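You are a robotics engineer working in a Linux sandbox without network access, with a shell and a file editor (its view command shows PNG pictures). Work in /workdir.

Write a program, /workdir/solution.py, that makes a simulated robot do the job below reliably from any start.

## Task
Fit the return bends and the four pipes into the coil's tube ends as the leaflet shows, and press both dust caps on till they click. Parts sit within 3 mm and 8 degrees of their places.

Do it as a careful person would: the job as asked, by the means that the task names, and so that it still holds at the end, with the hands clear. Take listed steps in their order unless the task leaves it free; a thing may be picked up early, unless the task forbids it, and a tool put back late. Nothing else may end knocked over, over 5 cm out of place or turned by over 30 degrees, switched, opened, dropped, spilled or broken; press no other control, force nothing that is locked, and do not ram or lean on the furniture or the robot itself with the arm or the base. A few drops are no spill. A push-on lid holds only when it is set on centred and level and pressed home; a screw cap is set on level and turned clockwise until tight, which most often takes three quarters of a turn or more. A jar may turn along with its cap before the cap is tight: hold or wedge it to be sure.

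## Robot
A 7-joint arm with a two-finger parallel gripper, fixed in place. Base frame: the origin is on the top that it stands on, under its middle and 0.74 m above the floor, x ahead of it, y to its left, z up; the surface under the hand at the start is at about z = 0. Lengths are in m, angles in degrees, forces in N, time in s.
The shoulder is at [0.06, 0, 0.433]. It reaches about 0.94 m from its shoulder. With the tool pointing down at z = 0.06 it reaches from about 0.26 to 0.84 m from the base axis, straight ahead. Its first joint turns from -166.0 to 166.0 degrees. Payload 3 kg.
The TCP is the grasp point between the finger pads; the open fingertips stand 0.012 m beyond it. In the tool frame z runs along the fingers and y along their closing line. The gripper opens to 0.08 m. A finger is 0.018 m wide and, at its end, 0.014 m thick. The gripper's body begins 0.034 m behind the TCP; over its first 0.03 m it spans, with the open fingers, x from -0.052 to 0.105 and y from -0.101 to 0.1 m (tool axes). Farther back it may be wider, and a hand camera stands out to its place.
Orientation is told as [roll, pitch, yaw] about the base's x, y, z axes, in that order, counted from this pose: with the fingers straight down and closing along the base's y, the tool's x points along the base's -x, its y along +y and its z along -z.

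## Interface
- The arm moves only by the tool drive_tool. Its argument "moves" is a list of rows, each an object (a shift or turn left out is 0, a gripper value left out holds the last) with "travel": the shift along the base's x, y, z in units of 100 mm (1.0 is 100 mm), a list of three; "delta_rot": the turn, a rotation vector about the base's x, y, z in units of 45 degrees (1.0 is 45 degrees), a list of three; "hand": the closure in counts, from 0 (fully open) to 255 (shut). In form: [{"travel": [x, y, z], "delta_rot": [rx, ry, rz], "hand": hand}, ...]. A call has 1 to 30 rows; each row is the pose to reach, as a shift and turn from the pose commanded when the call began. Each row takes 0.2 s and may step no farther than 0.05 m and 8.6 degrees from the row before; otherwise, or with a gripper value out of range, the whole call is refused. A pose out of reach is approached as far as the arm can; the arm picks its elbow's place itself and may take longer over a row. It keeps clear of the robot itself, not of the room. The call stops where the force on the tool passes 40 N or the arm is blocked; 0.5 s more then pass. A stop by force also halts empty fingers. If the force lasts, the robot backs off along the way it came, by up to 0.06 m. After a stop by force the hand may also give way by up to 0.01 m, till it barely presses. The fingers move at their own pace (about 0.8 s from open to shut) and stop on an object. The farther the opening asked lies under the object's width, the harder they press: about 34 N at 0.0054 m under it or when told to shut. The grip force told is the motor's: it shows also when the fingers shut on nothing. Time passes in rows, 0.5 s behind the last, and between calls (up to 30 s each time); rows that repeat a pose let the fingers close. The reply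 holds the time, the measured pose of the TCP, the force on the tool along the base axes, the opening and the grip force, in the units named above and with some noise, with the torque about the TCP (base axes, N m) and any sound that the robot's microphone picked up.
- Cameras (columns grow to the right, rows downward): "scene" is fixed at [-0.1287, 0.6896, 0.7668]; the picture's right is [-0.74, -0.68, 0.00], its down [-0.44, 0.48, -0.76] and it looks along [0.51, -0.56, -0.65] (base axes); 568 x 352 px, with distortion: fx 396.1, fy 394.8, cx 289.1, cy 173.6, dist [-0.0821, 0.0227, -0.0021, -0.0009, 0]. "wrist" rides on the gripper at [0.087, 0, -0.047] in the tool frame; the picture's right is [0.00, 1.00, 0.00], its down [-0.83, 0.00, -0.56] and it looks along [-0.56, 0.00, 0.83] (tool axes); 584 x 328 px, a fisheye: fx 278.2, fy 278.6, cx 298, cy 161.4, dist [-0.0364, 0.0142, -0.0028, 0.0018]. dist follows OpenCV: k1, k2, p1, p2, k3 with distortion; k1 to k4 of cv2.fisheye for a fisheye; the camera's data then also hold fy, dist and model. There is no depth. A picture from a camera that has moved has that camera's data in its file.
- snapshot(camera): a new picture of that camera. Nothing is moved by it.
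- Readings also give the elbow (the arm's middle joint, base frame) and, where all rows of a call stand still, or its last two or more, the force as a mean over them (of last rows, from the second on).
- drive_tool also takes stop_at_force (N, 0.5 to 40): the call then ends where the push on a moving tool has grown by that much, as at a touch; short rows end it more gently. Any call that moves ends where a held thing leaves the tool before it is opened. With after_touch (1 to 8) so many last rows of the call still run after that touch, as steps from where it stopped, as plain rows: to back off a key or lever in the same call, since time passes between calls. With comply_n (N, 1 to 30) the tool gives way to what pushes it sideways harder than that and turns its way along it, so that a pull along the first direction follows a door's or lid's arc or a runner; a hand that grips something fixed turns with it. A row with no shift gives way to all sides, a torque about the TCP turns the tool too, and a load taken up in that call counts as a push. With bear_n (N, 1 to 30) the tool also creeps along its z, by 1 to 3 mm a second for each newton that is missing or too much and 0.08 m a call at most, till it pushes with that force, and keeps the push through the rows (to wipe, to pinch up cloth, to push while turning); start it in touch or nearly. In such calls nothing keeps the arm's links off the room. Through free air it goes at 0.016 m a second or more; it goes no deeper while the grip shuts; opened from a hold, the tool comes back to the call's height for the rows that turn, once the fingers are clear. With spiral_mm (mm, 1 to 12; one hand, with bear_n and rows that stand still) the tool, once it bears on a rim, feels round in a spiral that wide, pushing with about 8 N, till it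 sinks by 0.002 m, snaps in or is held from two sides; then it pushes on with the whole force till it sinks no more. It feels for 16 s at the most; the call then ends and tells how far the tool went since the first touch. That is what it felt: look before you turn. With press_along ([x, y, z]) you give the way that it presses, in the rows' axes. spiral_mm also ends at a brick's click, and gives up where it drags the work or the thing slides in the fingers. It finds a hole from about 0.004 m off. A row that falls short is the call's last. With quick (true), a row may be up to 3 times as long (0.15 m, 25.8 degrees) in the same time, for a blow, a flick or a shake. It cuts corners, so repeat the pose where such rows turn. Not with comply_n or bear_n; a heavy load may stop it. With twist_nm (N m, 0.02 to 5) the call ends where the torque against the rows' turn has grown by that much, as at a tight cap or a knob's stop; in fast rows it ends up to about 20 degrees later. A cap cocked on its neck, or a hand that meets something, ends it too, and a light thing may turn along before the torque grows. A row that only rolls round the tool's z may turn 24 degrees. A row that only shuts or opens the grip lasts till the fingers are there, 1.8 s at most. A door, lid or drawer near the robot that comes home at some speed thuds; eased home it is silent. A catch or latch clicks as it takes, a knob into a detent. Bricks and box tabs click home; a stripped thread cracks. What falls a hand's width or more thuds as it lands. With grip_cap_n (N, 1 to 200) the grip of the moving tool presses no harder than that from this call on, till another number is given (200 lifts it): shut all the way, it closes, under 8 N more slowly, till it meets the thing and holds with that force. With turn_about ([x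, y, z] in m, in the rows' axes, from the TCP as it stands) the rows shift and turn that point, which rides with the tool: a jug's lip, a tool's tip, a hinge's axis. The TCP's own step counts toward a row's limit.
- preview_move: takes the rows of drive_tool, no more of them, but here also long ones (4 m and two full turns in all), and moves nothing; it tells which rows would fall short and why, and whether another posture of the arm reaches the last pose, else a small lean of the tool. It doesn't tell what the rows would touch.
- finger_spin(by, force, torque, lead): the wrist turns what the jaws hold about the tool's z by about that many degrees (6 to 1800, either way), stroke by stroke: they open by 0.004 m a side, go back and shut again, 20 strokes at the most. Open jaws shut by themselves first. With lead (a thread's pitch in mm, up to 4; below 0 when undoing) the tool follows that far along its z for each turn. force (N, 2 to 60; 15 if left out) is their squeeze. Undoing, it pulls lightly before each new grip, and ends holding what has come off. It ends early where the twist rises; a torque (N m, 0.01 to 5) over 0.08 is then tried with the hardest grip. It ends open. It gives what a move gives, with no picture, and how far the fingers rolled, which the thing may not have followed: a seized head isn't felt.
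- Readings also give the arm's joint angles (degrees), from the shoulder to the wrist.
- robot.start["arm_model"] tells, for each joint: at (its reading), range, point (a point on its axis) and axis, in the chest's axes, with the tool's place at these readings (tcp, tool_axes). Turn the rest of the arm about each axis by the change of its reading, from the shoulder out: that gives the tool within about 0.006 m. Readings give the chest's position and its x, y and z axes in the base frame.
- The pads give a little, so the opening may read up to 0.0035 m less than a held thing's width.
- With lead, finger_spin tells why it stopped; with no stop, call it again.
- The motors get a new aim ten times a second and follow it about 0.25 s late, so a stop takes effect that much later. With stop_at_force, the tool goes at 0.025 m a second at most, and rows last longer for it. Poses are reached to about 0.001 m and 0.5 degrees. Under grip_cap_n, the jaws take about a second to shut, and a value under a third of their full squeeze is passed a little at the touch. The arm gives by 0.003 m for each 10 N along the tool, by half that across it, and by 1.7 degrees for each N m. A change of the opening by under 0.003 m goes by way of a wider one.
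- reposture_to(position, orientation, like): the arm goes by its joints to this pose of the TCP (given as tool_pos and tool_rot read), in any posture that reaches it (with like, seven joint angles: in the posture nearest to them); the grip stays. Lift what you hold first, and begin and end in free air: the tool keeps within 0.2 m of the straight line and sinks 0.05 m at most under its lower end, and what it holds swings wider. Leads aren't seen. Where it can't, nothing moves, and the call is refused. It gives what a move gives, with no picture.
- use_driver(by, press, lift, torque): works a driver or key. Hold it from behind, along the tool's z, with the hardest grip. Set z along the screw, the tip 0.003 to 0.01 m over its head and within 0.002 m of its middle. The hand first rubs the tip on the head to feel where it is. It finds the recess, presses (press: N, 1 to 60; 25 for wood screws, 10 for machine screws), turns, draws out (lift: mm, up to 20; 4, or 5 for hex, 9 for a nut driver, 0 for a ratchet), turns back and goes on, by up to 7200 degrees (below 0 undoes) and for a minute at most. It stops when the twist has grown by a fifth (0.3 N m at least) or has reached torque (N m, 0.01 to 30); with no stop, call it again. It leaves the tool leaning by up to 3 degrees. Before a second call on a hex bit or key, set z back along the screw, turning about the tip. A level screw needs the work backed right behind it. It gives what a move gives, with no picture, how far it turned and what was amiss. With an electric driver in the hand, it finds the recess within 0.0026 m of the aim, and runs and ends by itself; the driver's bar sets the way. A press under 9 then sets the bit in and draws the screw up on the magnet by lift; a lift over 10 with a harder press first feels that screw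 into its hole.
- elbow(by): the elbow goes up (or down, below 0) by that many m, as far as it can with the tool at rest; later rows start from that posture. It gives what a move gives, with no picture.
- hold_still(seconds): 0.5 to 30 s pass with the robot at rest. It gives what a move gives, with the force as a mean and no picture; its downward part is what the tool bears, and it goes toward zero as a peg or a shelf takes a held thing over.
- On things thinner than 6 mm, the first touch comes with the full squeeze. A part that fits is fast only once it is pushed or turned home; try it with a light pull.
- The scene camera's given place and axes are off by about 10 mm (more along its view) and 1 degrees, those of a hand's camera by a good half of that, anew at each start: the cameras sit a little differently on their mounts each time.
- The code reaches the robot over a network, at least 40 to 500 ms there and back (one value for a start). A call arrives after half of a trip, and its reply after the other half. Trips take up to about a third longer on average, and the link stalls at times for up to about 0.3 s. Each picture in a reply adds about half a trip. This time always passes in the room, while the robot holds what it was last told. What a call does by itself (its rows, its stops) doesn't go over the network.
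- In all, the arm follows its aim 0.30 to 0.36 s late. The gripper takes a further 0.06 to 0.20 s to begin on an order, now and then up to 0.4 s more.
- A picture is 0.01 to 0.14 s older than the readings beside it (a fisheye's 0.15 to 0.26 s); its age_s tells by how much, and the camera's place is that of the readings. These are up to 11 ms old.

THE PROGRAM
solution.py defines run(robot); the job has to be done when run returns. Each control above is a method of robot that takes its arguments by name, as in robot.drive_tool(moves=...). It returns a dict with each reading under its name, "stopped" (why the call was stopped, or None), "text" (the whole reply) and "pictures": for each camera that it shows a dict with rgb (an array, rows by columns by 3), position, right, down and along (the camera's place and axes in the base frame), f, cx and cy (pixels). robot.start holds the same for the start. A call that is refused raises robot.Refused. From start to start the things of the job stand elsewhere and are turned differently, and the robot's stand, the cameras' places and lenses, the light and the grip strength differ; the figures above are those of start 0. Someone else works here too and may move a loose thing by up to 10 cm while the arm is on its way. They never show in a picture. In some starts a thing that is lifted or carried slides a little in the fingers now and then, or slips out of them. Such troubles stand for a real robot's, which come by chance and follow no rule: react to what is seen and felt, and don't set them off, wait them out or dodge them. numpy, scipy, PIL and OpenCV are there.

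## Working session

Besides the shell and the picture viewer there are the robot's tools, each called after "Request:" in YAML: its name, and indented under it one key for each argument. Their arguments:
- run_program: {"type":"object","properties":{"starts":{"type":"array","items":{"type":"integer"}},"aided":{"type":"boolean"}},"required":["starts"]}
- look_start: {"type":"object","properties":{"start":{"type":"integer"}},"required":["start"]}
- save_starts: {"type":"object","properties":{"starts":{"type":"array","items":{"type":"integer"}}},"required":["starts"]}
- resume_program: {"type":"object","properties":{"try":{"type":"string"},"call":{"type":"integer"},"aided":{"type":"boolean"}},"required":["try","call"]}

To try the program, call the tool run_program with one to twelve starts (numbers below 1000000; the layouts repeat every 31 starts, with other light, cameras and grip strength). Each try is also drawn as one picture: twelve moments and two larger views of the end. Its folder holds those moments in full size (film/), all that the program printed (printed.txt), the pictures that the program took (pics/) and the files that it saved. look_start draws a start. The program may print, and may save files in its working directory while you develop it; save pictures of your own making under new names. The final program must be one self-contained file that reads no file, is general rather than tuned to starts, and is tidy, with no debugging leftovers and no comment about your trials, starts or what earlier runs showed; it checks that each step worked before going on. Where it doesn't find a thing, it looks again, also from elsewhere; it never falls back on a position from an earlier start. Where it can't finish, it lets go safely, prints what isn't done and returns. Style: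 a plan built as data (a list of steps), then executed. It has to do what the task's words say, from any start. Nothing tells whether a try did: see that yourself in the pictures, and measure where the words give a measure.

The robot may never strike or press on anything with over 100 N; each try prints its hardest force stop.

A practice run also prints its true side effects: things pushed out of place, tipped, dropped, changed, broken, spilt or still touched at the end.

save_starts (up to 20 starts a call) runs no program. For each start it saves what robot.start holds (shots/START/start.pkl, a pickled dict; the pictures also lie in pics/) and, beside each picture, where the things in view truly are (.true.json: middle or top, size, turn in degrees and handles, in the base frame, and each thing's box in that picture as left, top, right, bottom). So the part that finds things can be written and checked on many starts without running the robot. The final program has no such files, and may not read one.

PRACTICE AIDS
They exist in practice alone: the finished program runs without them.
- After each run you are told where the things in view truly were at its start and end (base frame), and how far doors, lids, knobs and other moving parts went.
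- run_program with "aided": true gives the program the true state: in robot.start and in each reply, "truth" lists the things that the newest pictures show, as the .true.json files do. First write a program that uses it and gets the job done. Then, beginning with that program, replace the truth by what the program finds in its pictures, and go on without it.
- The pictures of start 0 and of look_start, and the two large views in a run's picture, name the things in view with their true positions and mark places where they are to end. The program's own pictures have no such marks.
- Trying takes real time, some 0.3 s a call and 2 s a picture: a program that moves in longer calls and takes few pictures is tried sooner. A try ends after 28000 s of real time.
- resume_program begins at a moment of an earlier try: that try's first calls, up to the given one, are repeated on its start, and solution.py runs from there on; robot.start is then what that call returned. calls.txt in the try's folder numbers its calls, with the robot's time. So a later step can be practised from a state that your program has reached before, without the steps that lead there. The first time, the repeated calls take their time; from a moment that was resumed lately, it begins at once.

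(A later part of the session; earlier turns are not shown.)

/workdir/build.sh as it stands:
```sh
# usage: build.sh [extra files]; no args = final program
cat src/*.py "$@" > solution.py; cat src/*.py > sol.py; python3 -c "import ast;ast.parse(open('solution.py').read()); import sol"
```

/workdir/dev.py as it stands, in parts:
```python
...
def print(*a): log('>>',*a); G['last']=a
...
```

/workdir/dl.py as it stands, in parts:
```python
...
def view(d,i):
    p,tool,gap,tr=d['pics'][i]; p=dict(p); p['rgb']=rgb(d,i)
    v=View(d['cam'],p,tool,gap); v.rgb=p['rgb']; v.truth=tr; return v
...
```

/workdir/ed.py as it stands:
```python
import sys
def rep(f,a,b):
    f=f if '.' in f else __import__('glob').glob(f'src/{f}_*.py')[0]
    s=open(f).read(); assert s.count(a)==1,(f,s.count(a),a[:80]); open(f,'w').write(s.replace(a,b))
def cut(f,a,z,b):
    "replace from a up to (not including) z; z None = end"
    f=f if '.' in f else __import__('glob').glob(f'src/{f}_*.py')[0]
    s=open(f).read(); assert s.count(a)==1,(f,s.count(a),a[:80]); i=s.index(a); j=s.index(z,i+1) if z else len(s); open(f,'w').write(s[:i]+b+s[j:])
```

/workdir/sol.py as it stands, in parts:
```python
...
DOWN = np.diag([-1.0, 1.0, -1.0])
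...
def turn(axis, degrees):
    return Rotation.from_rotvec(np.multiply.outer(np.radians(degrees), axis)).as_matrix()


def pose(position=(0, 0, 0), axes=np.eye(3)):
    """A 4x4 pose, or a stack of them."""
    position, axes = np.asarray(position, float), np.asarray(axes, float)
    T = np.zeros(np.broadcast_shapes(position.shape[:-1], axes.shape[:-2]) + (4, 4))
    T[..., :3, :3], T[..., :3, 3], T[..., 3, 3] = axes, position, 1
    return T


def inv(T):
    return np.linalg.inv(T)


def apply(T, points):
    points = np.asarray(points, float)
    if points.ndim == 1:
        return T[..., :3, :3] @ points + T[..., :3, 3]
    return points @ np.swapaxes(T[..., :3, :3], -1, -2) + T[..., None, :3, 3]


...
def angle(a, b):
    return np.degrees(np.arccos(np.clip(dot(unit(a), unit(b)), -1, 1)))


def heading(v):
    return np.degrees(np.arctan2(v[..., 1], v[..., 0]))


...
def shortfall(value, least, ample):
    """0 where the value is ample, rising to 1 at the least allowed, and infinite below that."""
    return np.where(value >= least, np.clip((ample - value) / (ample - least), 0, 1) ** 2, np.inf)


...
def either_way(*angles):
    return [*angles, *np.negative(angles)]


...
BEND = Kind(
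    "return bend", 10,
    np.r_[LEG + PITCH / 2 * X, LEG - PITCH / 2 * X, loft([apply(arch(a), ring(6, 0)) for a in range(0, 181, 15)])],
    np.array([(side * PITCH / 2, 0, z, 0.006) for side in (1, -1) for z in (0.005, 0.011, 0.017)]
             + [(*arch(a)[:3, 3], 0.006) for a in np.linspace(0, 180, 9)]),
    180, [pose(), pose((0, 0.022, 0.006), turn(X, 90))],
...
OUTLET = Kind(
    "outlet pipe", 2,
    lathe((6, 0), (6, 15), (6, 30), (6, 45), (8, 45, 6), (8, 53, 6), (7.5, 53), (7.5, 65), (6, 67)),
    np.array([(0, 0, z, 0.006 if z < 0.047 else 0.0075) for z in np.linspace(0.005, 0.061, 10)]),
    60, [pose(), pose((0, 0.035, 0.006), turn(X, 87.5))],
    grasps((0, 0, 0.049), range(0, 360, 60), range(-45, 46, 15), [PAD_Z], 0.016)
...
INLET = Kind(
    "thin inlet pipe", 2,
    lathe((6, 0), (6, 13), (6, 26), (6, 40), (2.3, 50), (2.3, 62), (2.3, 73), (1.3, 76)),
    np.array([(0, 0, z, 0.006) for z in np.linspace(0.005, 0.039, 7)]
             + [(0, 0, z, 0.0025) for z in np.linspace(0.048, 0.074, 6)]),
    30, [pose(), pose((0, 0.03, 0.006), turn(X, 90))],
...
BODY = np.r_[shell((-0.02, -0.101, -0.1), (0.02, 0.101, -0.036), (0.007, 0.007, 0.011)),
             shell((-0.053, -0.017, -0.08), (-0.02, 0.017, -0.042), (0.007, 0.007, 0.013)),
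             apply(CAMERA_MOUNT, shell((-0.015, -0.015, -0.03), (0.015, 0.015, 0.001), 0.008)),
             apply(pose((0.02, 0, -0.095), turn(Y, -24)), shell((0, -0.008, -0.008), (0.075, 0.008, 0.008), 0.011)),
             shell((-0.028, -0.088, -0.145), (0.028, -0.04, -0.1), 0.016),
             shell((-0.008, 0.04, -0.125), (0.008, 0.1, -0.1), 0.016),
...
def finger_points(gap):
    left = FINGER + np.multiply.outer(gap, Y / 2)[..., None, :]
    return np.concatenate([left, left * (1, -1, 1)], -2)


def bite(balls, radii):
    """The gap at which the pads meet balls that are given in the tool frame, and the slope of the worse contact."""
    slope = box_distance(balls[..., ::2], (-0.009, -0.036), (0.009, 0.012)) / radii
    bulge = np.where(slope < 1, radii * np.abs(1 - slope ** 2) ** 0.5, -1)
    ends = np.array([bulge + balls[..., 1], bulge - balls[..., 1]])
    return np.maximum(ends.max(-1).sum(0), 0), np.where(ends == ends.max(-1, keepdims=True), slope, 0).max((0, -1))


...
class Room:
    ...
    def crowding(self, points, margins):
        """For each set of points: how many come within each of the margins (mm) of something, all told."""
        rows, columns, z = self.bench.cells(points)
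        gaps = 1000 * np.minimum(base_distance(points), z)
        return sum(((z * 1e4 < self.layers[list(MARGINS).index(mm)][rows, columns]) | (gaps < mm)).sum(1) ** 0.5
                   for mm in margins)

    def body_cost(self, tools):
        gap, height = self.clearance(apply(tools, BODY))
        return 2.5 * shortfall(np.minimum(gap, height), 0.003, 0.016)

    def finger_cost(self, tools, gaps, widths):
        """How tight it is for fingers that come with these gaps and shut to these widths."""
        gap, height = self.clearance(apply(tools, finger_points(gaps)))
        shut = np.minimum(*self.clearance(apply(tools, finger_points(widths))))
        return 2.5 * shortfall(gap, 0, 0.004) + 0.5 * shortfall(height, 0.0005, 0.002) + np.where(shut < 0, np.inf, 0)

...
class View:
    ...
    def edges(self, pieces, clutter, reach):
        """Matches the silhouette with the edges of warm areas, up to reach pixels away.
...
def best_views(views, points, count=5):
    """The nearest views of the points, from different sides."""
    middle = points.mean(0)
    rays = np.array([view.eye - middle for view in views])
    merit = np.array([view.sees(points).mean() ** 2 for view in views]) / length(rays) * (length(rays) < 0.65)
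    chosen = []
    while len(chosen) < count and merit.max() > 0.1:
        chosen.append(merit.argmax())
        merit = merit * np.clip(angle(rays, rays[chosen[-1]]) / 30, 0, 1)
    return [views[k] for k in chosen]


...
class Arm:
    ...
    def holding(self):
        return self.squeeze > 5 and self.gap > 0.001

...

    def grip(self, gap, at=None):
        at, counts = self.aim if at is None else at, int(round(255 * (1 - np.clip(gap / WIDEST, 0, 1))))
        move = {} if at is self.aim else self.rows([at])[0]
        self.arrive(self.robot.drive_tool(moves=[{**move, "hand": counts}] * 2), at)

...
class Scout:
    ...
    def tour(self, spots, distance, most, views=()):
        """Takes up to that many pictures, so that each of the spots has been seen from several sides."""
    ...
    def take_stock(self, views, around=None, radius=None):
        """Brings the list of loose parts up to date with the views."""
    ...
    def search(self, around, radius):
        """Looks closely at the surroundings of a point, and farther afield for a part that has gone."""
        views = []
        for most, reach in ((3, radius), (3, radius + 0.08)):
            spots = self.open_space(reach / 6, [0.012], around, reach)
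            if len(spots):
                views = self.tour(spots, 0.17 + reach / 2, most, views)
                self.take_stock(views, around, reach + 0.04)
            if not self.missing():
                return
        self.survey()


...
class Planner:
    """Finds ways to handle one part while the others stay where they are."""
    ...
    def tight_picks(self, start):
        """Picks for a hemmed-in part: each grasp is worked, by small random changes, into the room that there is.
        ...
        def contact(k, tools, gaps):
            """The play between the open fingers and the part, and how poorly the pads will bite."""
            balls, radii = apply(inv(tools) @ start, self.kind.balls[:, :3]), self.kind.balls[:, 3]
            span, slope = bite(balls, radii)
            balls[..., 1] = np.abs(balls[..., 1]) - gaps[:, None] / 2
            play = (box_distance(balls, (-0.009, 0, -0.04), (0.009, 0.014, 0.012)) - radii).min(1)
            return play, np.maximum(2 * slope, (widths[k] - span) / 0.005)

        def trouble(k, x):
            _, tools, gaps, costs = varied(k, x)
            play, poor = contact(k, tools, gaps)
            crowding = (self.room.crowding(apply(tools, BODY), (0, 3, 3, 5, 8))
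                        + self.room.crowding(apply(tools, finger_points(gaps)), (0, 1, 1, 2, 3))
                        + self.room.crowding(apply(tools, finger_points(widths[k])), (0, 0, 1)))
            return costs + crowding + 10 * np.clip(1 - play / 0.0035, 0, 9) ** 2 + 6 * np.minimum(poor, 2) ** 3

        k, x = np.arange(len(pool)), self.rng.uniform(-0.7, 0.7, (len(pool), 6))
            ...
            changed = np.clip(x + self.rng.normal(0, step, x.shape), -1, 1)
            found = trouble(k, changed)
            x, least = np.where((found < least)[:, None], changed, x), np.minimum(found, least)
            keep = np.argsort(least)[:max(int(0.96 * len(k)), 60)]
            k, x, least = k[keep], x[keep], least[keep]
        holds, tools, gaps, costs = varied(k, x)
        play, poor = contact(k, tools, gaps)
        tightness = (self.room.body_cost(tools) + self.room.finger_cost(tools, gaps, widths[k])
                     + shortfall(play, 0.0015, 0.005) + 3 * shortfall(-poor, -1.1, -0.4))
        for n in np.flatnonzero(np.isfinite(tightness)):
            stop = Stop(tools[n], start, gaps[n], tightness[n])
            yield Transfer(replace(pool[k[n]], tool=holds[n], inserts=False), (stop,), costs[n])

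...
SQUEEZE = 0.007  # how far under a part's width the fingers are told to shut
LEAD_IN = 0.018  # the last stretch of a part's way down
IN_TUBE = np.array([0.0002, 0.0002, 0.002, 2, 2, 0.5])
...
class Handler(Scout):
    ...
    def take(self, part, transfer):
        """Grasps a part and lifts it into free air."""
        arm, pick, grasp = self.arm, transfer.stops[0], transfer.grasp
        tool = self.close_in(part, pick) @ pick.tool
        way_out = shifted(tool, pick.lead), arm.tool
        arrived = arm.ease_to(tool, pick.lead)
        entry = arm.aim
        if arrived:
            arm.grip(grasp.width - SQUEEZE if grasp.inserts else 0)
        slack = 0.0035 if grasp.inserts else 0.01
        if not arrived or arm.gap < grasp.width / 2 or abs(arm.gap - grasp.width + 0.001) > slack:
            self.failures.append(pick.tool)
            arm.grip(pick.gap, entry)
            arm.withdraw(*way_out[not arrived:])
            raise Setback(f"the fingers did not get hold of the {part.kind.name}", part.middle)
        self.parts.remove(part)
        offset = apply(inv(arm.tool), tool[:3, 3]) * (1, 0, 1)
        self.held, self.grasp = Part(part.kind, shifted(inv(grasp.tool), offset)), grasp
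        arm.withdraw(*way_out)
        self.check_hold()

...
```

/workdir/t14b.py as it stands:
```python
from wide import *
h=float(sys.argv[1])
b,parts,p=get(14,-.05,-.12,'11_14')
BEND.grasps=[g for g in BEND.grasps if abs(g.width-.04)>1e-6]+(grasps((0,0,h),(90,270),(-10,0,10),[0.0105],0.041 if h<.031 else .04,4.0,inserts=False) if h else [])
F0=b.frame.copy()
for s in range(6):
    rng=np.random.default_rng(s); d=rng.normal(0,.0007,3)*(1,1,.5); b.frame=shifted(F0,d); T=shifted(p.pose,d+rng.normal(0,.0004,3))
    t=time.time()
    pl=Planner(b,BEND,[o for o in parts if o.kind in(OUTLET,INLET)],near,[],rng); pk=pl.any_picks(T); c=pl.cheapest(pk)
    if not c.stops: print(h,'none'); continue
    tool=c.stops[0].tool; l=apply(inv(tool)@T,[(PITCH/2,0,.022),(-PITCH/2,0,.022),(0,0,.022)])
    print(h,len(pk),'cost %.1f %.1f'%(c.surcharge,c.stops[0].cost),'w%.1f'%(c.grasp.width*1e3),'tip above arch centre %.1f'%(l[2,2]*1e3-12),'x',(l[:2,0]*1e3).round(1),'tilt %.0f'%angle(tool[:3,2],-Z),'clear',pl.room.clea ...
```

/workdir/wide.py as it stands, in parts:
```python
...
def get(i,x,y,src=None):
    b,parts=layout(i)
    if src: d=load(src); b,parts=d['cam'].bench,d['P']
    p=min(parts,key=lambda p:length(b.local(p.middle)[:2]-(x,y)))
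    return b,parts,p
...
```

```bash
cd /workdir
python3 - <<'E'
from ed import *
rep('f','''    def grip(self, gap, at=None):''','''    def grip(self, gap, at=None, **options):''')
rep('f','''moves=[{**move, "hand": counts}] * 2), at)''','''moves=[{**move, "hand": counts}] * 2, **options), at)''')
rep('f','self.squeeze > 5 and','self.squeeze > 4 and')
rep('i','''        if arrived:
            arm.grip(grasp.width - SQUEEZE if grasp.inserts else 0)
        slack = 0.0035 if grasp.inserts else 0.01
''','''        gap, force, slack = (grasp.width - SQUEEZE, FULL_GRIP, 0.0035) if grasp.inserts else (0, LIGHT_GRIP, 0.01)
        if arrived:
            arm.grip(gap, grip_cap_n=force)
''')
rep('i','''LEAD_IN = 0.018''','''FULL_GRIP, LIGHT_GRIP = 200, 8  # N; a part that is held by its rounded edges is squeezed out by a hard grip
LEAD_IN = 0.018''')
rep('h','''            """The play between the open fingers and the part, and how poorly the pads will bite."""
            balls, radii = apply(inv(tools) @ start, self.kind.balls[:, :3]), self.kind.balls[:, 3]
            span, slope = bite(balls, radii)
''','''            """The play between the open fingers and the part, how poorly the pads bite, and how near their edges."""
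            balls, radii = apply(inv(tools) @ start, self.kind.balls[:, :3]), self.kind.balls[:, 3]
            span, slope = bite(balls, radii)
            brink = np.max([bite(balls + error * X, radii)[1] for error in either_way(0.003)], 0)
''')
rep('h','''            return play, np.maximum(2 * slope, (widths[k] - span) / 0.005)
''','''            return play, np.maximum(2 * slope, (widths[k] - span) / 0.005), brink
''')
rep('h','''            play, poor = contact(k, tools, gaps)
            crowding''','''            play, poor, brink = contact(k, tools, gaps)
            costs += 10 * np.clip(1 - play / 0.0035, 0, 9) ** 2 + 6 * np.minimum(poor, 2) ** 3 + 8 * brink ** 2
            crowding''')
rep('h','''            return costs + crowding + 10 * np.clip(1 - play / 0.0035, 0, 9) ** 2 + 6 * np.minimum(poor, 2) ** 3
''','''            return costs + crowding
''')
rep('h','''        play, poor = contact(k, tools, gaps)
        tightness''','''        play, poor, brink = contact(k, tools, gaps)
        tightness''')
rep('h','''3 * shortfall(-poor, -1.1, -0.4))''','''3 * shortfall(-poor, -1.1, -0.4) + 2 * brink ** 2)''')
rep('e','''    middle = points.mean(0)
    rays = np.array([view.eye - middle for view in views])
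''','''    rays = np.reshape([view.eye for view in views], (-1, 3)) - points.mean(0)
''')
rep('e','merit.max() > 0.1:\n        chosen.append(merit.argmax())\n        merit = merit * np.clip(angle(rays','merit.max(initial=0) > 0.1:\n        chosen.append(merit.argmax())\n        merit = merit * np.clip(angle(rays')
rep('g','''            if len(spots):
                views = self.tour(spots, 0.17 + reach / 2, most, views)
                self.take_stock(views, around, reach + 0.04)
''','''            if len(spots):
                views = self.tour(spots, 0.17 + reach / 2, most, views)
            if views:
                self.take_stock(views, around, reach + 0.04)
''')
E
sh build.sh; sed -i "s/^BEND.grasps=.*/if h: BEND.grasps=[g for g in BEND.grasps if abs(g.width-.04)>1e-6]+grasps((0,0,h),(90,270),(-20,0,20),[0.0105],0.041 if h<.031 else .04,5.0,inserts=False)/; s/range(6)/range(10)/" t14b.py; python3 t14b.py 0 > o1.txt & python3 t14b.py 0.0305 > o2.txt; wait; cat o1.txt o2.txt
```

```text
0.0 3 cost 10.1 7.7 w40.0 tip above arch centre 5.9 x [2.9 8.2] tilt 15 clear [0.003] [  67.   27.  -51.  162. -129.  -25.  -42.] 6s
0.0 2 cost 10.5 7.3 w40.0 tip above arch centre 6.8 x [3.7 8.9] tilt 15 clear [0.003] [  68.   27.  -51.  161. -130.  -26.  -39.] 6s
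0.0 2 cost 10.1 7.1 w40.0 tip above arch centre 6.5 x [4.9 8.9] tilt 17 clear [0.003] [  60.   26.  -43.  159. -137.  -25.  -35.] 6s
0.0 2 cost 9.3 7.9 w41.2 tip above arch centre 4.2 x [-0.9  5.5] tilt 11 clear [0.003] [-19.  24.  59. 166. 125. -19.  89.] 6s
0.0 1 cost 9.8 7.3 w40.0 tip above arch centre 6.2 x [5.4 9.7] tilt 16 clear [0.003] [  63.   26.  -49.  162. -131.  -26.  -43.] 6s
0.0 3 cost 10.2 7.3 w40.0 tip above arch centre 7.1 x [2.7 8.3] tilt 14 clear [0.003] [  64.   25.  -50.  162. -129.  -24.  -42.] 6s
0.0 3 cost 9.4 7.7 w41.2 tip above arch centre 4.3 x [6.4 9.7] tilt 16 clear [0.003] [-27.  30.  67. 167. 127. -25.  83.] 6s
0.0 3 cost 10.1 7.5 w40.0 tip above arch centre 6.5 x [1.7 7.8] tilt 14 clear [0.003] [  67.   26.  -52.  163. -127.  -25.  -43.] 6s
0.0 4 cost 9.7 7.3 w40.0 tip above arch centre 6.3 x [3.2 8.4] tilt 16 clear [0.003] [  63.   26.  -49.  162. -130.  -25.  -42.] 6s
0.0 2 cost 9.8 7.8 w40.0 tip above arch centre 6.6 x [1.9 7.4] tilt 15 clear [0.003] [  67.   27.  -51.  162. -128.  -25.  -42.] 6s
0.0305 3 cost 10.5 7.1 w41.0 tip above arch centre 6.3 x [3.6 8.6] tilt 16 clear [0.003] [  65.   27.  -49.  161. -131.  -26.  -40.] 6s
0.0305 1 cost 11.3 8.0 w41.0 tip above arch centre 6.4 x [ 6.6 10.3] tilt 18 clear [0.003] [-15.  23.  58. 163. 147. -26.  67.] 6s
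0.0305 2 cost 10.2 7.2 w41.0 tip above arch centre 6.3 x [3.8 7.9] tilt 16 clear [0.003] [  69.   28.  -51.  161. -131.  -26.  -39.] 6s
0.0305 2 cost 11.5 7.1 w41.0 tip above arch centre 5.9 x [-2.9  4.7] tilt 10 clear [0.005] [-17.  22.  52. 164. 136. -16.  76.] 6s
0.0305 1 cost 10.8 7.4 w41.0 tip above arch centre 6.6 x [2.7 8.3] tilt 14 clear [0.003] [  65.   25.  -52.  163. -127.  -24.  -45.] 6s
0.0305 2 cost 10.6 7.9 w41.0 tip above arch centre 6.7 x [5.5 9. ] tilt 16 clear [0.003] [  65.   27.  -50.  161. -131.  -26.  -43.] 6s
0.0305 4 cost 10.1 7.9 w41.2 tip above arch centre 4.3 x [ 5.2 10.7] tilt 16 clear [0.003] [  56.   25.  -46.  162. -129.  -24.  -46.] 6s
0.0305 2 cost 10.9 7.4 w41.0 tip above arch centre 6.4 x [3.9 9.5] tilt 15 clear [0.003] [  63.   26.  -49.  162. -130.  -25.  -42.] 6s
0.0305 3 cost 11.1 7.2 w41.0 tip above arch centre 6.5 x [2.7 8.2] tilt 16 clear [0.003] [  64.   27.  -49.  161. -130.  -26.  -40.] 6s
0.0305 1 cost 10.9 9.0 w41.0 tip above arch centre 6.3 x [-1.  5.] tilt 13 clear [0.003] [-14.  28.  58. 164. 123. -24.  94.] 6s
```

```bash
cd /workdir; cat > t14e.py <<'E'
from wide import *
b,parts,p=get(14,-.05,-.12,'11_14')
pl=Planner(b,BEND,[o for o in parts if o.kind in(OUTLET,INLET)],near,[],rng); room=pl.room
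def comp(T,gap,w):
    tools=T[None]; balls,radii=apply(inv(tools)@p.pose,BEND.balls[:,:3]),BEND.balls[:,3]
    span,slope=bite(balls,radii); brink=np.max([bite(balls+e*X,radii)[1] for e in(-.003,.003)],0)
    print('span %.4f slope %.2f brink %.2f gap %.4f'%(span[0],slope[0],brink[0],gap),'body',[round(float(room.crowding(apply(tools,BODY),(m,))[0]),1) for m in(0,3,5,8)],'fing',[round(float(room.crowding(apply(tools,finger_points(np.array([gap]))),(m,))[0]),1) for m in(0,1,2,3)],room.body_cost(tools),room.finger_cost(tools,np.array([gap]),np.array([w])), 'twist %.0f'%(heading(T[:3,1])+90),'roll %.0f'%np.degrees(T[2,1]))
for h in(.028,.029,.030):
  comp(p.pose@pose((0,0,h),turn(Z,90-14)@turn(Y,-11)@DOWN)@pose((0,0,-.012)),.052,.04)
for k in range(2):
  for t in pl.tight_picks(p.pose): comp(t.stops[0].tool,t.stops[0].gap,t.grasp.width); print('   ',t.surcharge,t.stops[0].cost,angle(t.stops[0].tool[:3,2],-Z))
E
python3 t14e.py
```

```text
span 0.0404 slope 0.10 brink 0.10 gap 0.0520 body [0.0, 1.4, 3.7, 6.8] fing [0.0, 0.0, 0.0, 1.0] [inf] [0.625] twist 2 roll 1
span 0.0402 slope 0.26 brink 0.26 gap 0.0520 body [0.0, 0.0, 2.6, 6.7] fing [0.0, 0.0, 0.0, 1.4] [2.5] [0.625] twist 2 roll 1
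span 0.0398 slope 0.43 brink 0.43 gap 0.0520 body [0.0, 0.0, 1.7, 6.2] fing [0.0, 0.0, 0.0, 0.0] [2.5] [0.1562] twist 2 roll 1
span 0.0409 slope 0.20 brink 0.28 gap 0.0513 body [0.0, 0.0, 2.0, 4.2] fing [0.0, 0.0, 0.0, 0.0] [2.5] [0.1562] twist 9 roll 5
    9.861635380147298 2.814475712422698 16.1721120038399
span 0.0410 slope 0.16 brink 0.49 gap 0.0615 body [0.0, 0.0, 2.0, 4.7] fing [0.0, 0.0, 0.0, 0.0] [2.5] [0.1562] twist 10 roll 2
    10.574519725705974 3.1284330552458166 16.521204337068887
span 0.0406 slope 0.00 brink 0.01 gap 0.0539 body [0.0, 0.0, 4.0, 5.8] fing [0.0, 0.0, 0.0, 0.0] [2.5] [0.1562] twist 4 roll 1
    9.746102075802227 2.656359092216243 12.865401066113863
```

```bash
cd /workdir; sh build.sh dev.py; python3 -c "
from sol import *
print(best_views([],np.zeros((3,3))))"; awk 'length>120' sol.py
```

```text
[]
```

Request:
run_program:
  starts: [107,138,45,4,9,10,11,15,17,22,26,44]

```text
start 107: the program ran to its end; ended at 1284 s after 686 calls; force stops 0; side effects: none; picture: runs/045_start107/film.png
truly, at the start (base frame, m): thin inlet pipe middle [0.3, 0.58, 0.044], turned -90.0 degrees; outlet pipe middle [0.35, 0.58, 0.039], turned -90.0 degrees; thin inlet pipe middle [0.3, -0.18, 0.044], turned -90.0 degrees; outlet pipe middle [0.35, -0.18, 0.039], turned -90.0 degrees; return bend middle [0.388, 0.32, 0.022], turned 144.0 degrees; return bend middle [0.201, 0.076, 0.03], turned -73.0 degrees; return bend middle [0.179, 0.275, 0.026], turned 9.0 degrees; return bend middle [0.4, 0.26, 0.022], turned -70.0 degrees; return bend middle [0.357, 0.381, 0.022], turned 61.0 degrees; return bend middle [0.377, 0.087, 0.022], turned -132.0 degrees; return bend middle [0.129, 0.659, 0.022], turned -122.0 degrees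; return bend middle [0.212, -0.201, 0.022], turned 145.0 degrees; return bend middle [0.179, 0.408, 0.026], turned -177.0 degrees; return bend middle [0.338, 0.023, 0.006], turned 13.0 degrees; dust cap middle [0.092, 0.519, 0.008], turned 135.0 degrees; dust cap middle [0.392, 0.004, 0.008], turned -162.0 degrees
truly, at the end (base frame, m): thin inlet pipe middle [0.236, 0.033, 0.1], turned -90.0 degrees; outlet pipe middle [0.264, 0.367, 0.095], turned -28.0 degrees; thin inlet pipe middle [0.236, 0.383, 0.1], turned -30.0 degrees; outlet pipe middle [0.264, 0.018, 0.095], turned -89.0 degrees; return bend middle [0.236, 0.144, 0.084], turned 90.0 degrees; return bend middle [0.264, 0.129, 0.084], turned 90.0 degrees; return bend middle [0.25, 0.184, 0.084], turned -30.0 degrees; return bend middle [0.236, 0.271, 0.084], turned -90.0 degrees; return bend middle [0.25, 0.216, 0.084], turned 150.0 degrees; return bend middle [0.236, 0.081, 0.084], turned -91.0 degrees; return bend middle [0.264, 0.065, 0.084], turned -90.0 degrees; return bend middle [0.263, 0.319, 0.084], turned -90.0 degrees; return bend middle [0.263, 0.256, 0.084], turned 90.0 degrees; return bend middle [0.236, 0.335, 0.084], turned 90.0 degrees; dust cap middle [0.264, 0.018, 0.124], turned 140.0 degrees; dust cap middle [0.264, 0.367, 0.124], turned -72.0 degrees
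('All the parts are in their places, and both caps have clicked.',)

start 138: the program ran to its end; ended at 1622 s after 736 calls; force stops 0; side effects: none; picture: runs/045_start138/film.png
truly, at the start (base frame, m): thin inlet pipe middle [0.3, 0.58, 0.044], turned -90.0 degrees; outlet pipe middle [0.35, 0.58, 0.039], turned -90.0 degrees; thin inlet pipe middle [0.3, -0.18, 0.044], turned -90.0 degrees; outlet pipe middle [0.35, -0.18, 0.039], turned -90.0 degrees; return bend middle [0.388, 0.32, 0.022], turned 144.0 degrees; return bend middle [0.201, 0.076, 0.03], turned -73.0 degrees; return bend middle [0.179, 0.275, 0.026], turned 9.0 degrees; return bend middle [0.4, 0.26, 0.022], turned -70.0 degrees; return bend middle [0.357, 0.381, 0.022], turned 61.0 degrees; return bend middle [0.377, 0.087, 0.022], turned -132.0 degrees; return bend middle [0.129, 0.659, 0.022], turned -122.0 degrees; return bend middle [0.212, -0.201, 0.022], turned 145.0 degrees; return bend middle [0.179, 0.408, 0.026], turned -177.0 degrees; return bend middle [0.338, 0.023, 0.006], turned 13.0 degrees; dust cap middle [0.092, 0.519, 0.008], turned 135.0 degrees; dust cap middle [0.392, 0.004, 0.008], turned -162.0 degrees
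truly, at the end (base frame, m): thin inlet pipe middle [0.236, 0.033, 0.1], turned -90.0 degrees; outlet pipe middle [0.264, 0.367, 0.095], turned -30.0 degrees; thin inlet pipe middle [0.236, 0.383, 0.1], turned -30.0 degrees; outlet pipe middle [0.264, 0.017, 0.095], turned -90.0 degrees; return bend middle [0.236, 0.144, 0.084], turned 91.0 degrees; return bend middle [0.25, 0.184, 0.084], turned -30.0 degrees; return bend middle [0.264, 0.128, 0.084], turned -90.0 degrees; return bend middle [0.236, 0.271, 0.084], turned -90.0 degrees; return bend middle [0.25, 0.216, 0.084], turned 150.0 degrees; return bend middle [0.236, 0.081, 0.084], turned -90.0 degrees; return bend middle [0.264, 0.065, 0.084], turned -90.0 degrees; return bend middle [0.264, 0.319, 0.084], turned -90.0 degrees; return bend middle [0.264, 0.256, 0.084], turned 90.0 degrees; return bend middle [0.236, 0.335, 0.084], turned 89.0 degrees; dust cap middle [0.264, 0.017, 0.124], turned 99.0 degrees; dust cap middle [0.264, 0.367, 0.124], turned -72.0 degrees
('All the parts are in their places, and both caps have clicked.',)

start 45: the program ran to its end; ended at 1327 s after 699 calls; force stops 0; side effects: none; picture: runs/045_start45/film.png
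truly, at the start (base frame, m): thin inlet pipe middle [0.3, 0.58, 0.044], turned -90.0 degrees; outlet pipe middle [0.35, 0.58, 0.039], turned -90.0 degrees; thin inlet pipe middle [0.3, -0.18, 0.044], turned -90.0 degrees; outlet pipe middle [0.35, -0.18, 0.039], turned -90.0 degrees; return bend middle [0.388, 0.32, 0.022], turned 144.0 degrees; return bend middle [0.201, 0.076, 0.03], turned -73.0 degrees; return bend middle [0.179, 0.275, 0.026], turned 9.0 degrees; return bend middle [0.4, 0.26, 0.022], turned -70.0 degrees; return bend middle [0.357, 0.381, 0.022], turned 61.0 degrees; return bend middle [0.377, 0.087, 0.022], turned -132.0 degrees; return bend middle [0.129, 0.659, 0.022], turned -122.0 degrees; return bend middle [0.212, -0.201, 0.022], turned 145.0 degrees; return bend middle [0.179, 0.408, 0.026], turned -177.0 degrees; return bend middle [0.338, 0.023, 0.006], turned 13.0 degrees; dust cap middle [0.092, 0.519, 0.008], turned 135.0 degrees; dust cap middle [0.392, 0.004, 0.008], turned -162.0 degrees
truly, at the end (base frame, m): thin inlet pipe middle [0.236, 0.033, 0.1], turned -90.0 degrees; outlet pipe middle [0.264, 0.367, 0.095], turned -30.0 degrees; thin inlet pipe middle [0.236, 0.383, 0.1], turned -28.0 degrees; outlet pipe middle [0.264, 0.018, 0.095], turned -90.0 degrees; return bend middle [0.236, 0.081, 0.084], turned 90.0 degrees; return bend middle [0.236, 0.145, 0.084], turned -90.0 degrees; return bend middle [0.264, 0.129, 0.084], turned -89.0 degrees; return bend middle [0.236, 0.271, 0.084], turned -90.0 degrees; return bend middle [0.25, 0.216, 0.084], turned 150.0 degrees; return bend middle [0.264, 0.319, 0.084], turned -90.0 degrees; return bend middle [0.264, 0.065, 0.084], turned -90.0 degrees; return bend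 middle [0.25, 0.184, 0.084], turned 150.0 degrees; return bend middle [0.264, 0.256, 0.084], turned 90.0 degrees; return bend middle [0.236, 0.335, 0.084], turned 89.0 degrees; dust cap middle [0.264, 0.018, 0.124], turned 106.0 degrees; dust cap middle [0.264, 0.367, 0.124], turned -73.0 degrees
('All the parts are in their places, and both caps have clicked.',)

start 4: the program ran to its end; ended at 1105 s after 582 calls; force stops 0; side effects: none; picture: runs/045_start4/film.png
truly, at the start (base frame, m): thin inlet pipe middle [0.35, 0.63, 0.044], turned -90.0 degrees; outlet pipe middle [0.4, 0.63, 0.039], turned -90.0 degrees; thin inlet pipe middle [0.35, -0.13, 0.044], turned -90.0 degrees; outlet pipe middle [0.4, -0.13, 0.039], turned -90.0 degrees; return bend middle [0.354, 0.492, 0.006], turned -30.0 degrees; return bend middle [0.43, 0.045, 0.022], turned 150.0 degrees; return bend middle [0.442, 0.311, 0.022], turned -174.0 degrees; return bend middle [0.204, -0.134, 0.022], turned 78.0 degrees; return bend middle [0.423, 0.393, 0.022], turned -79.0 degrees; return bend middle [0.405, 0.093, 0.022], turned 152.0 degrees; return bend middle [0.469, 0.62, 0.022], turned 138.0 degrees; return bend middle [0.344, -0.215, 0.022], turned 168.0 degrees; return bend middle [0.469, 0.691, 0.022], turned 74.0 degrees; return bend middle [0.404, 0.212, 0.022], turned 100.0 degrees; dust cap middle [0.432, 0.448, 0.008], turned -35.0 degrees; dust cap middle [0.376, 0.03, 0.008], turned -10.0 degrees
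truly, at the end (base frame, m): thin inlet pipe middle [0.286, 0.084, 0.1], turned -90.0 degrees; outlet pipe middle [0.314, 0.068, 0.095], turned 30.0 degrees; thin inlet pipe middle [0.286, 0.433, 0.1], turned -30.0 degrees; outlet pipe middle [0.314, 0.417, 0.095], turned -30.0 degrees; return bend middle [0.286, 0.385, 0.084], turned -90.0 degrees; return bend middle [0.314, 0.306, 0.084], turned 90.0 degrees; return bend middle [0.3, 0.266, 0.084], turned -30.0 degrees; return bend middle [0.314, 0.115, 0.084], turned 90.0 degrees; return bend middle [0.286, 0.131, 0.084], turned -90.0 degrees; return bend middle [0.314, 0.369, 0.084], turned 90.0 degrees; return bend middle [0.314, 0.178, 0.084], turned 90.0 degrees; return bend middle [0.286, 0.194, 0.084], turned 90.0 degrees; return bend middle [0.3, 0.234, 0.084], turned 150.0 degrees; return bend middle [0.286, 0.322, 0.084], turned 90.0 degrees; dust cap middle [0.314, 0.417, 0.124], turned -34.0 degrees; dust cap middle [0.314, 0.068, 0.124], turned 19.0 degrees
('All the parts are in their places, and both caps have clicked.',)

start 9: the program ran to its end; ended at 1369 s after 723 calls; force stops 0; side effects: none; picture: runs/045_start9/film.png
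truly, at the start (base frame, m): thin inlet pipe middle [0.35, 0.13, 0.044], turned -90.0 degrees; outlet pipe middle [0.4, 0.13, 0.039], turned -90.0 degrees; thin inlet pipe middle [0.35, -0.63, 0.044], turned -90.0 degrees; outlet pipe middle [0.4, -0.63, 0.039], turned -90.0 degrees; return bend middle [0.196, 0.156, 0.022], turned 75.0 degrees; return bend middle [0.151, -0.573, 0.022], turned 56.0 degrees; return bend middle [0.375, 0.222, 0.022], turned 122.0 degrees; return bend middle [0.222, -0.38, 0.006], turned -85.0 degrees; return bend middle [0.214, -0.165, 0.006], turned -103.0 degrees; return bend middle [0.38, -0.753, 0.022], turned -30.0 degrees; return bend middle [0.2, -0.098, 0.022], turned 136.0 degrees; return bend middle [0.188, -0.654, 0.022], turned 177.0 degrees; return bend middle [0.445, -0.303, 0.022], turned -3.0 degrees; return bend middle [0.381, -0.695, 0.022], turned -111.0 degrees; dust cap middle [0.388, -0.305, 0.008], turned 102.0 degrees; dust cap middle [0.454, -0.721, 0.008], turned 24.0 degrees
truly, at the end (base frame, m): thin inlet pipe middle [0.287, -0.416, 0.1], turned -90.0 degrees; outlet pipe middle [0.314, -0.432, 0.095], turned -30.0 degrees; thin inlet pipe middle [0.286, -0.067, 0.1], turned 89.0 degrees; outlet pipe middle [0.314, -0.083, 0.095], turned -90.0 degrees; return bend middle [0.3, -0.234, 0.084], turned 150.0 degrees; return bend middle [0.314, -0.195, 0.084], turned 90.0 degrees; return bend middle [0.314, -0.321, 0.084], turned 90.0 degrees; return bend middle [0.286, -0.305, 0.084], turned 90.0 degrees; return bend middle [0.286, -0.115, 0.084], turned 89.0 degrees; return bend middle [0.314, -0.131, 0.084], turned -90.0 degrees; return bend middle [0.286, -0.369, 0.084], turned 91.0 degrees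; return bend middle [0.286, -0.178, 0.084], turned -89.0 degrees; return bend middle [0.3, -0.266, 0.084], turned -30.0 degrees; return bend middle [0.314, -0.385, 0.084], turned -90.0 degrees; dust cap middle [0.314, -0.083, 0.124], turned 66.0 degrees; dust cap middle [0.314, -0.432, 0.124], turned -179.0 degrees
('All the parts are in their places, and both caps have clicked.',)

start 10: the program ran to its end; ended at 1159 s after 644 calls; force stops 0; side effects: none; picture: runs/045_start10/film.png
truly, at the start (base frame, m): thin inlet pipe middle [0.35, 0.43, 0.044], turned -90.0 degrees; outlet pipe middle [0.4, 0.43, 0.039], turned -90.0 degrees; thin inlet pipe middle [0.35, -0.33, 0.044], turned -90.0 degrees; outlet pipe middle [0.4, -0.33, 0.039], turned -90.0 degrees; return bend middle [0.415, 0.053, 0.022], turned 108.0 degrees; return bend middle [0.192, -0.269, 0.022], turned 86.0 degrees; return bend middle [0.181, 0.29, 0.022], turned -51.0 degrees; return bend middle [0.403, -0.003, 0.022], turned -147.0 degrees; return bend middle [0.384, 0.499, 0.022], turned 24.0 degrees; return bend middle [0.252, -0.345, 0.022], turned 8.0 degrees; return bend middle [0.206, 0.364, 0.022], turned 14.0 degrees; return bend middle [0.4, -0.086, 0.022], turned -139.0 degrees; return bend middle [0.089, 0.379, 0.022], turned 29.0 degrees; return bend middle [0.357, -0.19, 0.006], turned 36.0 degrees; dust cap middle [0.161, 0.117, 0.008], turned -52.0 degrees; dust cap middle [0.106, -0.204, 0.008], turned 37.0 degrees
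truly, at the end (base frame, m): thin inlet pipe middle [0.286, -0.117, 0.1], turned -90.0 degrees; outlet pipe middle [0.314, -0.132, 0.095], turned -90.0 degrees; thin inlet pipe middle [0.286, 0.233, 0.1], turned -150.0 degrees; outlet pipe middle [0.314, 0.217, 0.095], turned -30.0 degrees; return bend middle [0.286, 0.122, 0.084], turned 90.0 degrees; return bend middle [0.286, -0.069, 0.084], turned 91.0 degrees; return bend middle [0.314, 0.106, 0.084], turned -90.0 degrees; return bend middle [0.314, -0.085, 0.084], turned 90.0 degrees; return bend middle [0.3, 0.066, 0.084], turned -30.0 degrees; return bend middle [0.314, -0.021, 0.084], turned 90.0 degrees; return bend middle [0.286, -0.006, 0.084], turned 90.0 degrees; return bend middle [0.3, 0.034, 0.084], turned 150.0 degrees; return bend middle [0.314, 0.169, 0.084], turned 90.0 degrees; return bend middle [0.286, 0.185, 0.084], turned -90.0 degrees; dust cap middle [0.314, 0.217, 0.124], turned -20.0 degrees; dust cap middle [0.314, -0.132, 0.124], turned 39.0 degrees
('All the parts are in their places, and both caps have clicked.',)

start 11: the program ran to its end; ended at 1351 s after 688 calls; force stops 0; side effects: none; picture: runs/045_start11/film.png
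truly, at the start (base frame, m): thin inlet pipe middle [0.764, 0.339, 0.044], turned -135.0 degrees; outlet pipe middle [0.799, 0.304, 0.039], turned -135.0 degrees; thin inlet pipe middle [0.226, -0.198, 0.044], turned -135.0 degrees; outlet pipe middle [0.262, -0.233, 0.039], turned -135.0 degrees; return bend middle [0.507, 0.427, 0.022], turned 2.0 degrees; return bend middle [0.241, 0.002, 0.006], turned 63.0 degrees; return bend middle [0.517, 0.318, 0.022], turned 129.0 degrees; return bend middle [0.495, -0.042, 0.022], turned 67.0 degrees; return bend middle [0.557, 0.129, 0.027], turned 87.0 degrees; return bend middle [0.273, -0.383, 0.022], turned 142.0 degrees; return bend middle [0.65, 0.153, 0.022], turned -2.0 degrees; return bend middle [0.529, 0.036, 0.022], turned -164.0 degrees; return bend middle [0.719, 0.387, 0.022], turned 80.0 degrees; return bend middle [0.173, -0.057, 0.022], turned -105.0 degrees; dust cap middle [0.466, 0.29, 0.008], turned 53.0 degrees; dust cap middle [0.38, 0.155, 0.008], turned -115.0 degrees
truly, at the end (base frame, m): thin inlet pipe middle [0.579, 0.245, 0.1], turned 135.0 degrees; outlet pipe middle [0.34, -0.033, 0.095], turned -15.0 degrees; thin inlet pipe middle [0.332, -0.002, 0.1], turned -75.0 degrees; outlet pipe middle [0.587, 0.214, 0.095], turned -75.0 degrees; return bend middle [0.509, 0.136, 0.084], turned 45.0 degrees; return bend middle [0.545, 0.211, 0.084], turned -135.0 degrees; return bend middle [0.374, 0.001, 0.084], turned -135.0 degrees; return bend middle [0.554, 0.181, 0.084], turned -136.0 degrees; return bend middle [0.448, 0.095, 0.084], turned 105.0 degrees; return bend middle [0.366, 0.032, 0.084], turned -136.0 degrees; return bend middle [0.419, 0.046, 0.084], turned -135.0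 degrees; return bend middle [0.471, 0.117, 0.084], turned -75.0 degrees; return bend middle [0.501, 0.166, 0.084], turned 46.0 degrees; return bend middle [0.41, 0.076, 0.084], turned 45.0 degrees; dust cap middle [0.34, -0.033, 0.124], turned 51.0 degrees; dust cap middle [0.587, 0.214, 0.124], turned -119.0 degrees
('All the parts are in their places, and both caps have clicked.',)

start 15: the program ran to its end; ended at 1175 s after 613 calls; force stops 0; side effects: none; picture: runs/045_start15/film.png
truly, at the start (base frame, m): thin inlet pipe middle [0.35, 0.13, 0.044], turned -90.0 degrees; outlet pipe middle [0.4, 0.13, 0.039], turned -90.0 degrees; thin inlet pipe middle [0.35, -0.63, 0.044], turned -90.0 degrees; outlet pipe middle [0.4, -0.63, 0.039], turned -90.0 degrees; return bend middle [0.18, 0.004, 0.022], turned 131.0 degrees; return bend middle [0.418, -0.335, 0.022], turned 178.0 degrees; return bend middle [0.245, -0.157, 0.027], turned -54.0 degrees; return bend middle [0.284, -0.584, 0.022], turned -1.0 degrees; return bend middle [0.366, -0.139, 0.022], turned 99.0 degrees; return bend middle [0.426, -0.711, 0.022], turned -129.0 degrees; return bend middle [0.342, 0.224, 0.022], turned 62.0 degrees; return bend middle [0.152, -0.469, 0.022], turned 59.0 degrees; return bend middle [0.184, -0.211, 0.022], turned 68.0 degrees; return bend middle [0.159, -0.582, 0.022], turned 82.0 degrees; dust cap middle [0.281, 0.132, 0.008], turned -4.0 degrees; dust cap middle [0.222, -0.546, 0.008], turned -101.0 degrees
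truly, at the end (base frame, m): thin inlet pipe middle [0.286, -0.067, 0.1], turned 90.0 degrees; outlet pipe middle [0.314, -0.083, 0.095], turned -90.0 degrees; thin inlet pipe middle [0.286, -0.417, 0.1], turned -90.0 degrees; outlet pipe middle [0.314, -0.433, 0.095], turned -30.0 degrees; return bend middle [0.286, -0.305, 0.084], turned -90.0 degrees; return bend middle [0.314, -0.385, 0.084], turned -90.0 degrees; return bend middle [0.314, -0.194, 0.084], turned 90.0 degrees; return bend middle [0.3, -0.234, 0.084], turned -30.0 degrees; return bend middle [0.3, -0.266, 0.084], turned -30.0 degrees; return bend middle [0.286, -0.369, 0.084], turned -90.0 degrees; return bend middle [0.286, -0.115, 0.084], turned -90.0 degrees; return bend middle [0.314, -0.131, 0.084], turned 90.0 degrees; return bend middle [0.286, -0.179, 0.084], turned 90.0 degrees; return bend middle [0.314, -0.321, 0.084], turned 90.0 degrees; dust cap middle [0.314, -0.083, 0.124], turned -6.0 degrees; dust cap middle [0.314, -0.433, 0.124], turned -105.0 degrees
('All the parts are in their places, and both caps have clicked.',)

start 17: the program ran to its end; ended at 1793 s after 940 calls; force stops 0; side effects: none; picture: runs/045_start17/film.png
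truly, at the start (base frame, m): thin inlet pipe middle [0.3, 0.68, 0.044], turned -90.0 degrees; outlet pipe middle [0.35, 0.68, 0.039], turned -90.0 degrees; thin inlet pipe middle [0.3, -0.08, 0.044], turned -90.0 degrees; outlet pipe middle [0.35, -0.08, 0.039], turned -90.0 degrees; return bend middle [0.314, 0.424, 0.027], turned -17.0 degrees; return bend middle [0.336, -0.156, 0.022], turned -53.0 degrees; return bend middle [0.213, 0.668, 0.022], turned -176.0 degrees; return bend middle [0.361, 0.262, 0.022], turned -102.0 degrees; return bend middle [0.351, 0.779, 0.022], turned 143.0 degrees; return bend middle [0.345, 0.161, 0.022], turned 99.0 degrees; return bend middle [0.17, 0.761, 0.022], turned 131.0 degrees; return bend middle [0.19, 0.1, 0.027], turned 154.0 degrees; return bend middle [0.05, 0.601, 0.022], turned 180.0 degrees; return bend middle [0.43, 0.377, 0.022], turned 85.0 degrees; dust cap middle [0.401, 0.638, 0.008], turned 16.0 degrees; dust cap middle [0.25, -0.088, 0.008], turned -132.0 degrees
truly, at the end (base frame, m): thin inlet pipe middle [0.236, 0.483, 0.1], turned 98.0 degrees; outlet pipe middle [0.264, 0.467, 0.095], turned -31.0 degrees; thin inlet pipe middle [0.236, 0.133, 0.1], turned 10.0 degrees; outlet pipe middle [0.264, 0.117, 0.095], turned -90.0 degrees; return bend middle [0.25, 0.284, 0.084], turned -30.0 degrees; return bend middle [0.264, 0.229, 0.084], turned 90.0 degrees; return bend middle [0.264, 0.356, 0.084], turned -90.0 degrees; return bend middle [0.236, 0.371, 0.084], turned -90.0 degrees; return bend middle [0.264, 0.165, 0.084], turned -89.0 degrees; return bend middle [0.25, 0.316, 0.084], turned 151.0 degrees; return bend middle [0.236, 0.244, 0.084], turned 89.0 degrees; return bend middle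 [0.236, 0.181, 0.084], turned -90.0 degrees; return bend middle [0.264, 0.419, 0.084], turned -90.0 degrees; return bend middle [0.236, 0.435, 0.084], turned 90.0 degrees; dust cap middle [0.264, 0.467, 0.124], turned -89.0 degrees; dust cap middle [0.264, 0.117, 0.124], turned -174.0 degrees
('All the parts are in their places, and both caps have clicked.',)

start 22: the program ran to its end; ended at 1366 s after 688 calls; force stops 0; side effects: none; picture: runs/045_start22/film.png
truly, at the start (base frame, m): thin inlet pipe middle [0.83, -0.35, 0.044], turned -180.0 degrees; outlet pipe middle [0.83, -0.4, 0.039], turned -180.0 degrees; thin inlet pipe middle [0.07, -0.35, 0.044], turned -180.0 degrees; outlet pipe middle [0.07, -0.4, 0.039], turned -180.0 degrees; return bend middle [0.439, -0.338, 0.03], turned 173.0 degrees; return bend middle [0.43, -0.443, 0.022], turned -146.0 degrees; return bend middle [0.847, -0.157, 0.022], turned 88.0 degrees; return bend middle [-0.019, -0.418, 0.022], turned -165.0 degrees; return bend middle [0.58, -0.442, 0.022], turned -70.0 degrees; return bend middle [0.009, -0.358, 0.022], turned -162.0 degrees; return bend middle [0.635, -0.428, 0.022], turned 98.0 degrees; return bend middle [0.278, -0.211, 0.022], turned -111.0 degrees; return bend middle [0.549, -0.181, 0.022], turned 5.0 degrees; return bend middle [0.418, -0.223, 0.022], turned 179.0 degrees; dust cap middle [0.67, -0.374, 0.008], turned -124.0 degrees; dust cap middle [0.123, -0.21, 0.008], turned -19.0 degrees
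truly, at the end (base frame, m): thin inlet pipe middle [0.633, -0.286, 0.1], turned 71.0 degrees; outlet pipe middle [0.267, -0.314, 0.095], turned -120.0 degrees; thin inlet pipe middle [0.283, -0.286, 0.1], turned 180.0 degrees; outlet pipe middle [0.617, -0.314, 0.095], turned -120.0 degrees; return bend middle [0.395, -0.286, 0.084], turned 179.0 degrees; return bend middle [0.569, -0.314, 0.084], turned -180.0 degrees; return bend middle [0.521, -0.286, 0.084], turned 0.0 degrees; return bend middle [0.434, -0.3, 0.084], turned -120.0 degrees; return bend middle [0.378, -0.314, 0.084], turned 0.0 degrees; return bend middle [0.585, -0.286, 0.084], turned 179.0 degrees; return bend middle [0.505, -0.314, 0.084], turned 180.0 degrees; return bend middle [0.315, -0.314, 0.084], turned -180.0 degrees; return bend middle [0.331, -0.286, 0.084], turned 180.0 degrees; return bend middle [0.466, -0.3, 0.084], turned 60.0 degrees; dust cap middle [0.617, -0.314, 0.124], turned -127.0 degrees; dust cap middle [0.267, -0.314, 0.124], turned -114.0 degrees
('All the parts are in their places, and both caps have clicked.',)

start 26: the program ran to its end; ended at 1000 s after 581 calls; force stops 0; side effects: none; picture: runs/045_start26/film.png
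truly, at the start (base frame, m): thin inlet pipe middle [0.35, 0.73, 0.044], turned -90.0 degrees; outlet pipe middle [0.4, 0.73, 0.039], turned -90.0 degrees; thin inlet pipe middle [0.35, -0.03, 0.044], turned -90.0 degrees; outlet pipe middle [0.4, -0.03, 0.039], turned -90.0 degrees; return bend middle [0.163, 0.354, 0.022], turned -162.0 degrees; return bend middle [0.239, 0.296, 0.027], turned 21.0 degrees; return bend middle [0.23, 0.75, 0.022], turned -4.0 degrees; return bend middle [0.188, 0.008, 0.022], turned -92.0 degrees; return bend middle [0.436, 0.498, 0.022], turned -126.0 degrees; return bend middle [0.4, 0.169, 0.022], turned 30.0 degrees; return bend middle [0.127, 0.463, 0.022], turned 138.0 degrees; return bend middle [0.4, 0.292, 0.022], turned -154.0 degrees; return bend middle [0.434, 0.333, 0.022], turned -9.0 degrees; return bend middle [0.277, -0.14, 0.022], turned 76.0 degrees; dust cap middle [0.13, 0.568, 0.008], turned -10.0 degrees; dust cap middle [0.192, 0.216, 0.008], turned 149.0 degrees
truly, at the end (base frame, m): thin inlet pipe middle [0.286, 0.183, 0.1], turned 179.0 degrees; outlet pipe middle [0.314, 0.168, 0.095], turned 30.0 degrees; thin inlet pipe middle [0.286, 0.533, 0.1], turned -90.0 degrees; outlet pipe middle [0.314, 0.517, 0.095], turned -30.0 degrees; return bend middle [0.314, 0.406, 0.084], turned -90.0 degrees; return bend middle [0.3, 0.334, 0.084], turned -30.0 degrees; return bend middle [0.286, 0.421, 0.084], turned -90.0 degrees; return bend middle [0.3, 0.366, 0.084], turned -30.0 degrees; return bend middle [0.286, 0.231, 0.084], turned -90.0 degrees; return bend middle [0.314, 0.469, 0.084], turned 90.0 degrees; return bend middle [0.286, 0.294, 0.084], turned 90.0 degrees; return bend middle [0.314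, 0.215, 0.084], turned 90.0 degrees; return bend middle [0.314, 0.278, 0.084], turned -90.0 degrees; return bend middle [0.286, 0.485, 0.084], turned 89.0 degrees; dust cap middle [0.314, 0.168, 0.124], turned -17.0 degrees; dust cap middle [0.314, 0.517, 0.124], turned 159.0 degrees
('All the parts are in their places, and both caps have clicked.',)

start 44: the program ran to its end; ended at 1298 s after 627 calls; force stops 0; side effects: none; picture: runs/045_start44/film.png
truly, at the start (base frame, m): thin inlet pipe middle [0.35, 0.13, 0.044], turned -90.0 degrees; outlet pipe middle [0.4, 0.13, 0.039], turned -90.0 degrees; thin inlet pipe middle [0.35, -0.63, 0.044], turned -90.0 degrees; outlet pipe middle [0.4, -0.63, 0.039], turned -90.0 degrees; return bend middle [0.378, -0.173, 0.006], turned -79.0 degrees; return bend middle [0.226, -0.297, 0.026], turned -8.0 degrees; return bend middle [0.423, -0.07, 0.022], turned -173.0 degrees; return bend middle [0.351, -0.339, 0.03], turned 92.0 degrees; return bend middle [0.302, 0.226, 0.022], turned 28.0 degrees; return bend middle [0.445, -0.309, 0.022], turned 73.0 degrees; return bend middle [0.182, -0.098, 0.022], turned 67.0 degrees; return bend middle [0.43, -0.703, 0.022], turned 136.0 degrees; return bend middle [0.398, 0.217, 0.022], turned -67.0 degrees; return bend middle [0.149, -0.505, 0.022], turned 80.0 degrees; dust cap middle [0.435, -0.187, 0.008], turned -140.0 degrees; dust cap middle [0.205, -0.583, 0.008], turned 2.0 degrees
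truly, at the end (base frame, m): thin inlet pipe middle [0.286, -0.417, 0.1], turned -90.0 degrees; outlet pipe middle [0.314, -0.433, 0.095], turned 151.0 degrees; thin inlet pipe middle [0.286, -0.067, 0.1], turned 90.0 degrees; outlet pipe middle [0.314, -0.083, 0.095], turned -90.0 degrees; return bend middle [0.286, -0.115, 0.084], turned 89.0 degrees; return bend middle [0.3, -0.266, 0.084], turned -30.0 degrees; return bend middle [0.314, -0.321, 0.084], turned 90.0 degrees; return bend middle [0.3, -0.234, 0.084], turned 150.0 degrees; return bend middle [0.286, -0.179, 0.084], turned 90.0 degrees; return bend middle [0.286, -0.369, 0.084], turned 90.0 degrees; return bend middle [0.314, -0.131, 0.084], turned -90.0 degrees; return bend middle [0.314, -0.385, 0.084], turned 90.0 degrees; return bend middle [0.314, -0.195, 0.084], turned -90.0 degrees; return bend middle [0.286, -0.306, 0.084], turned 90.0 degrees; dust cap middle [0.314, -0.083, 0.124], turned -166.0 degrees; dust cap middle [0.314, -0.433, 0.124], turned 3.0 degrees
('All the parts are in their places, and both caps have clicked.',)
```

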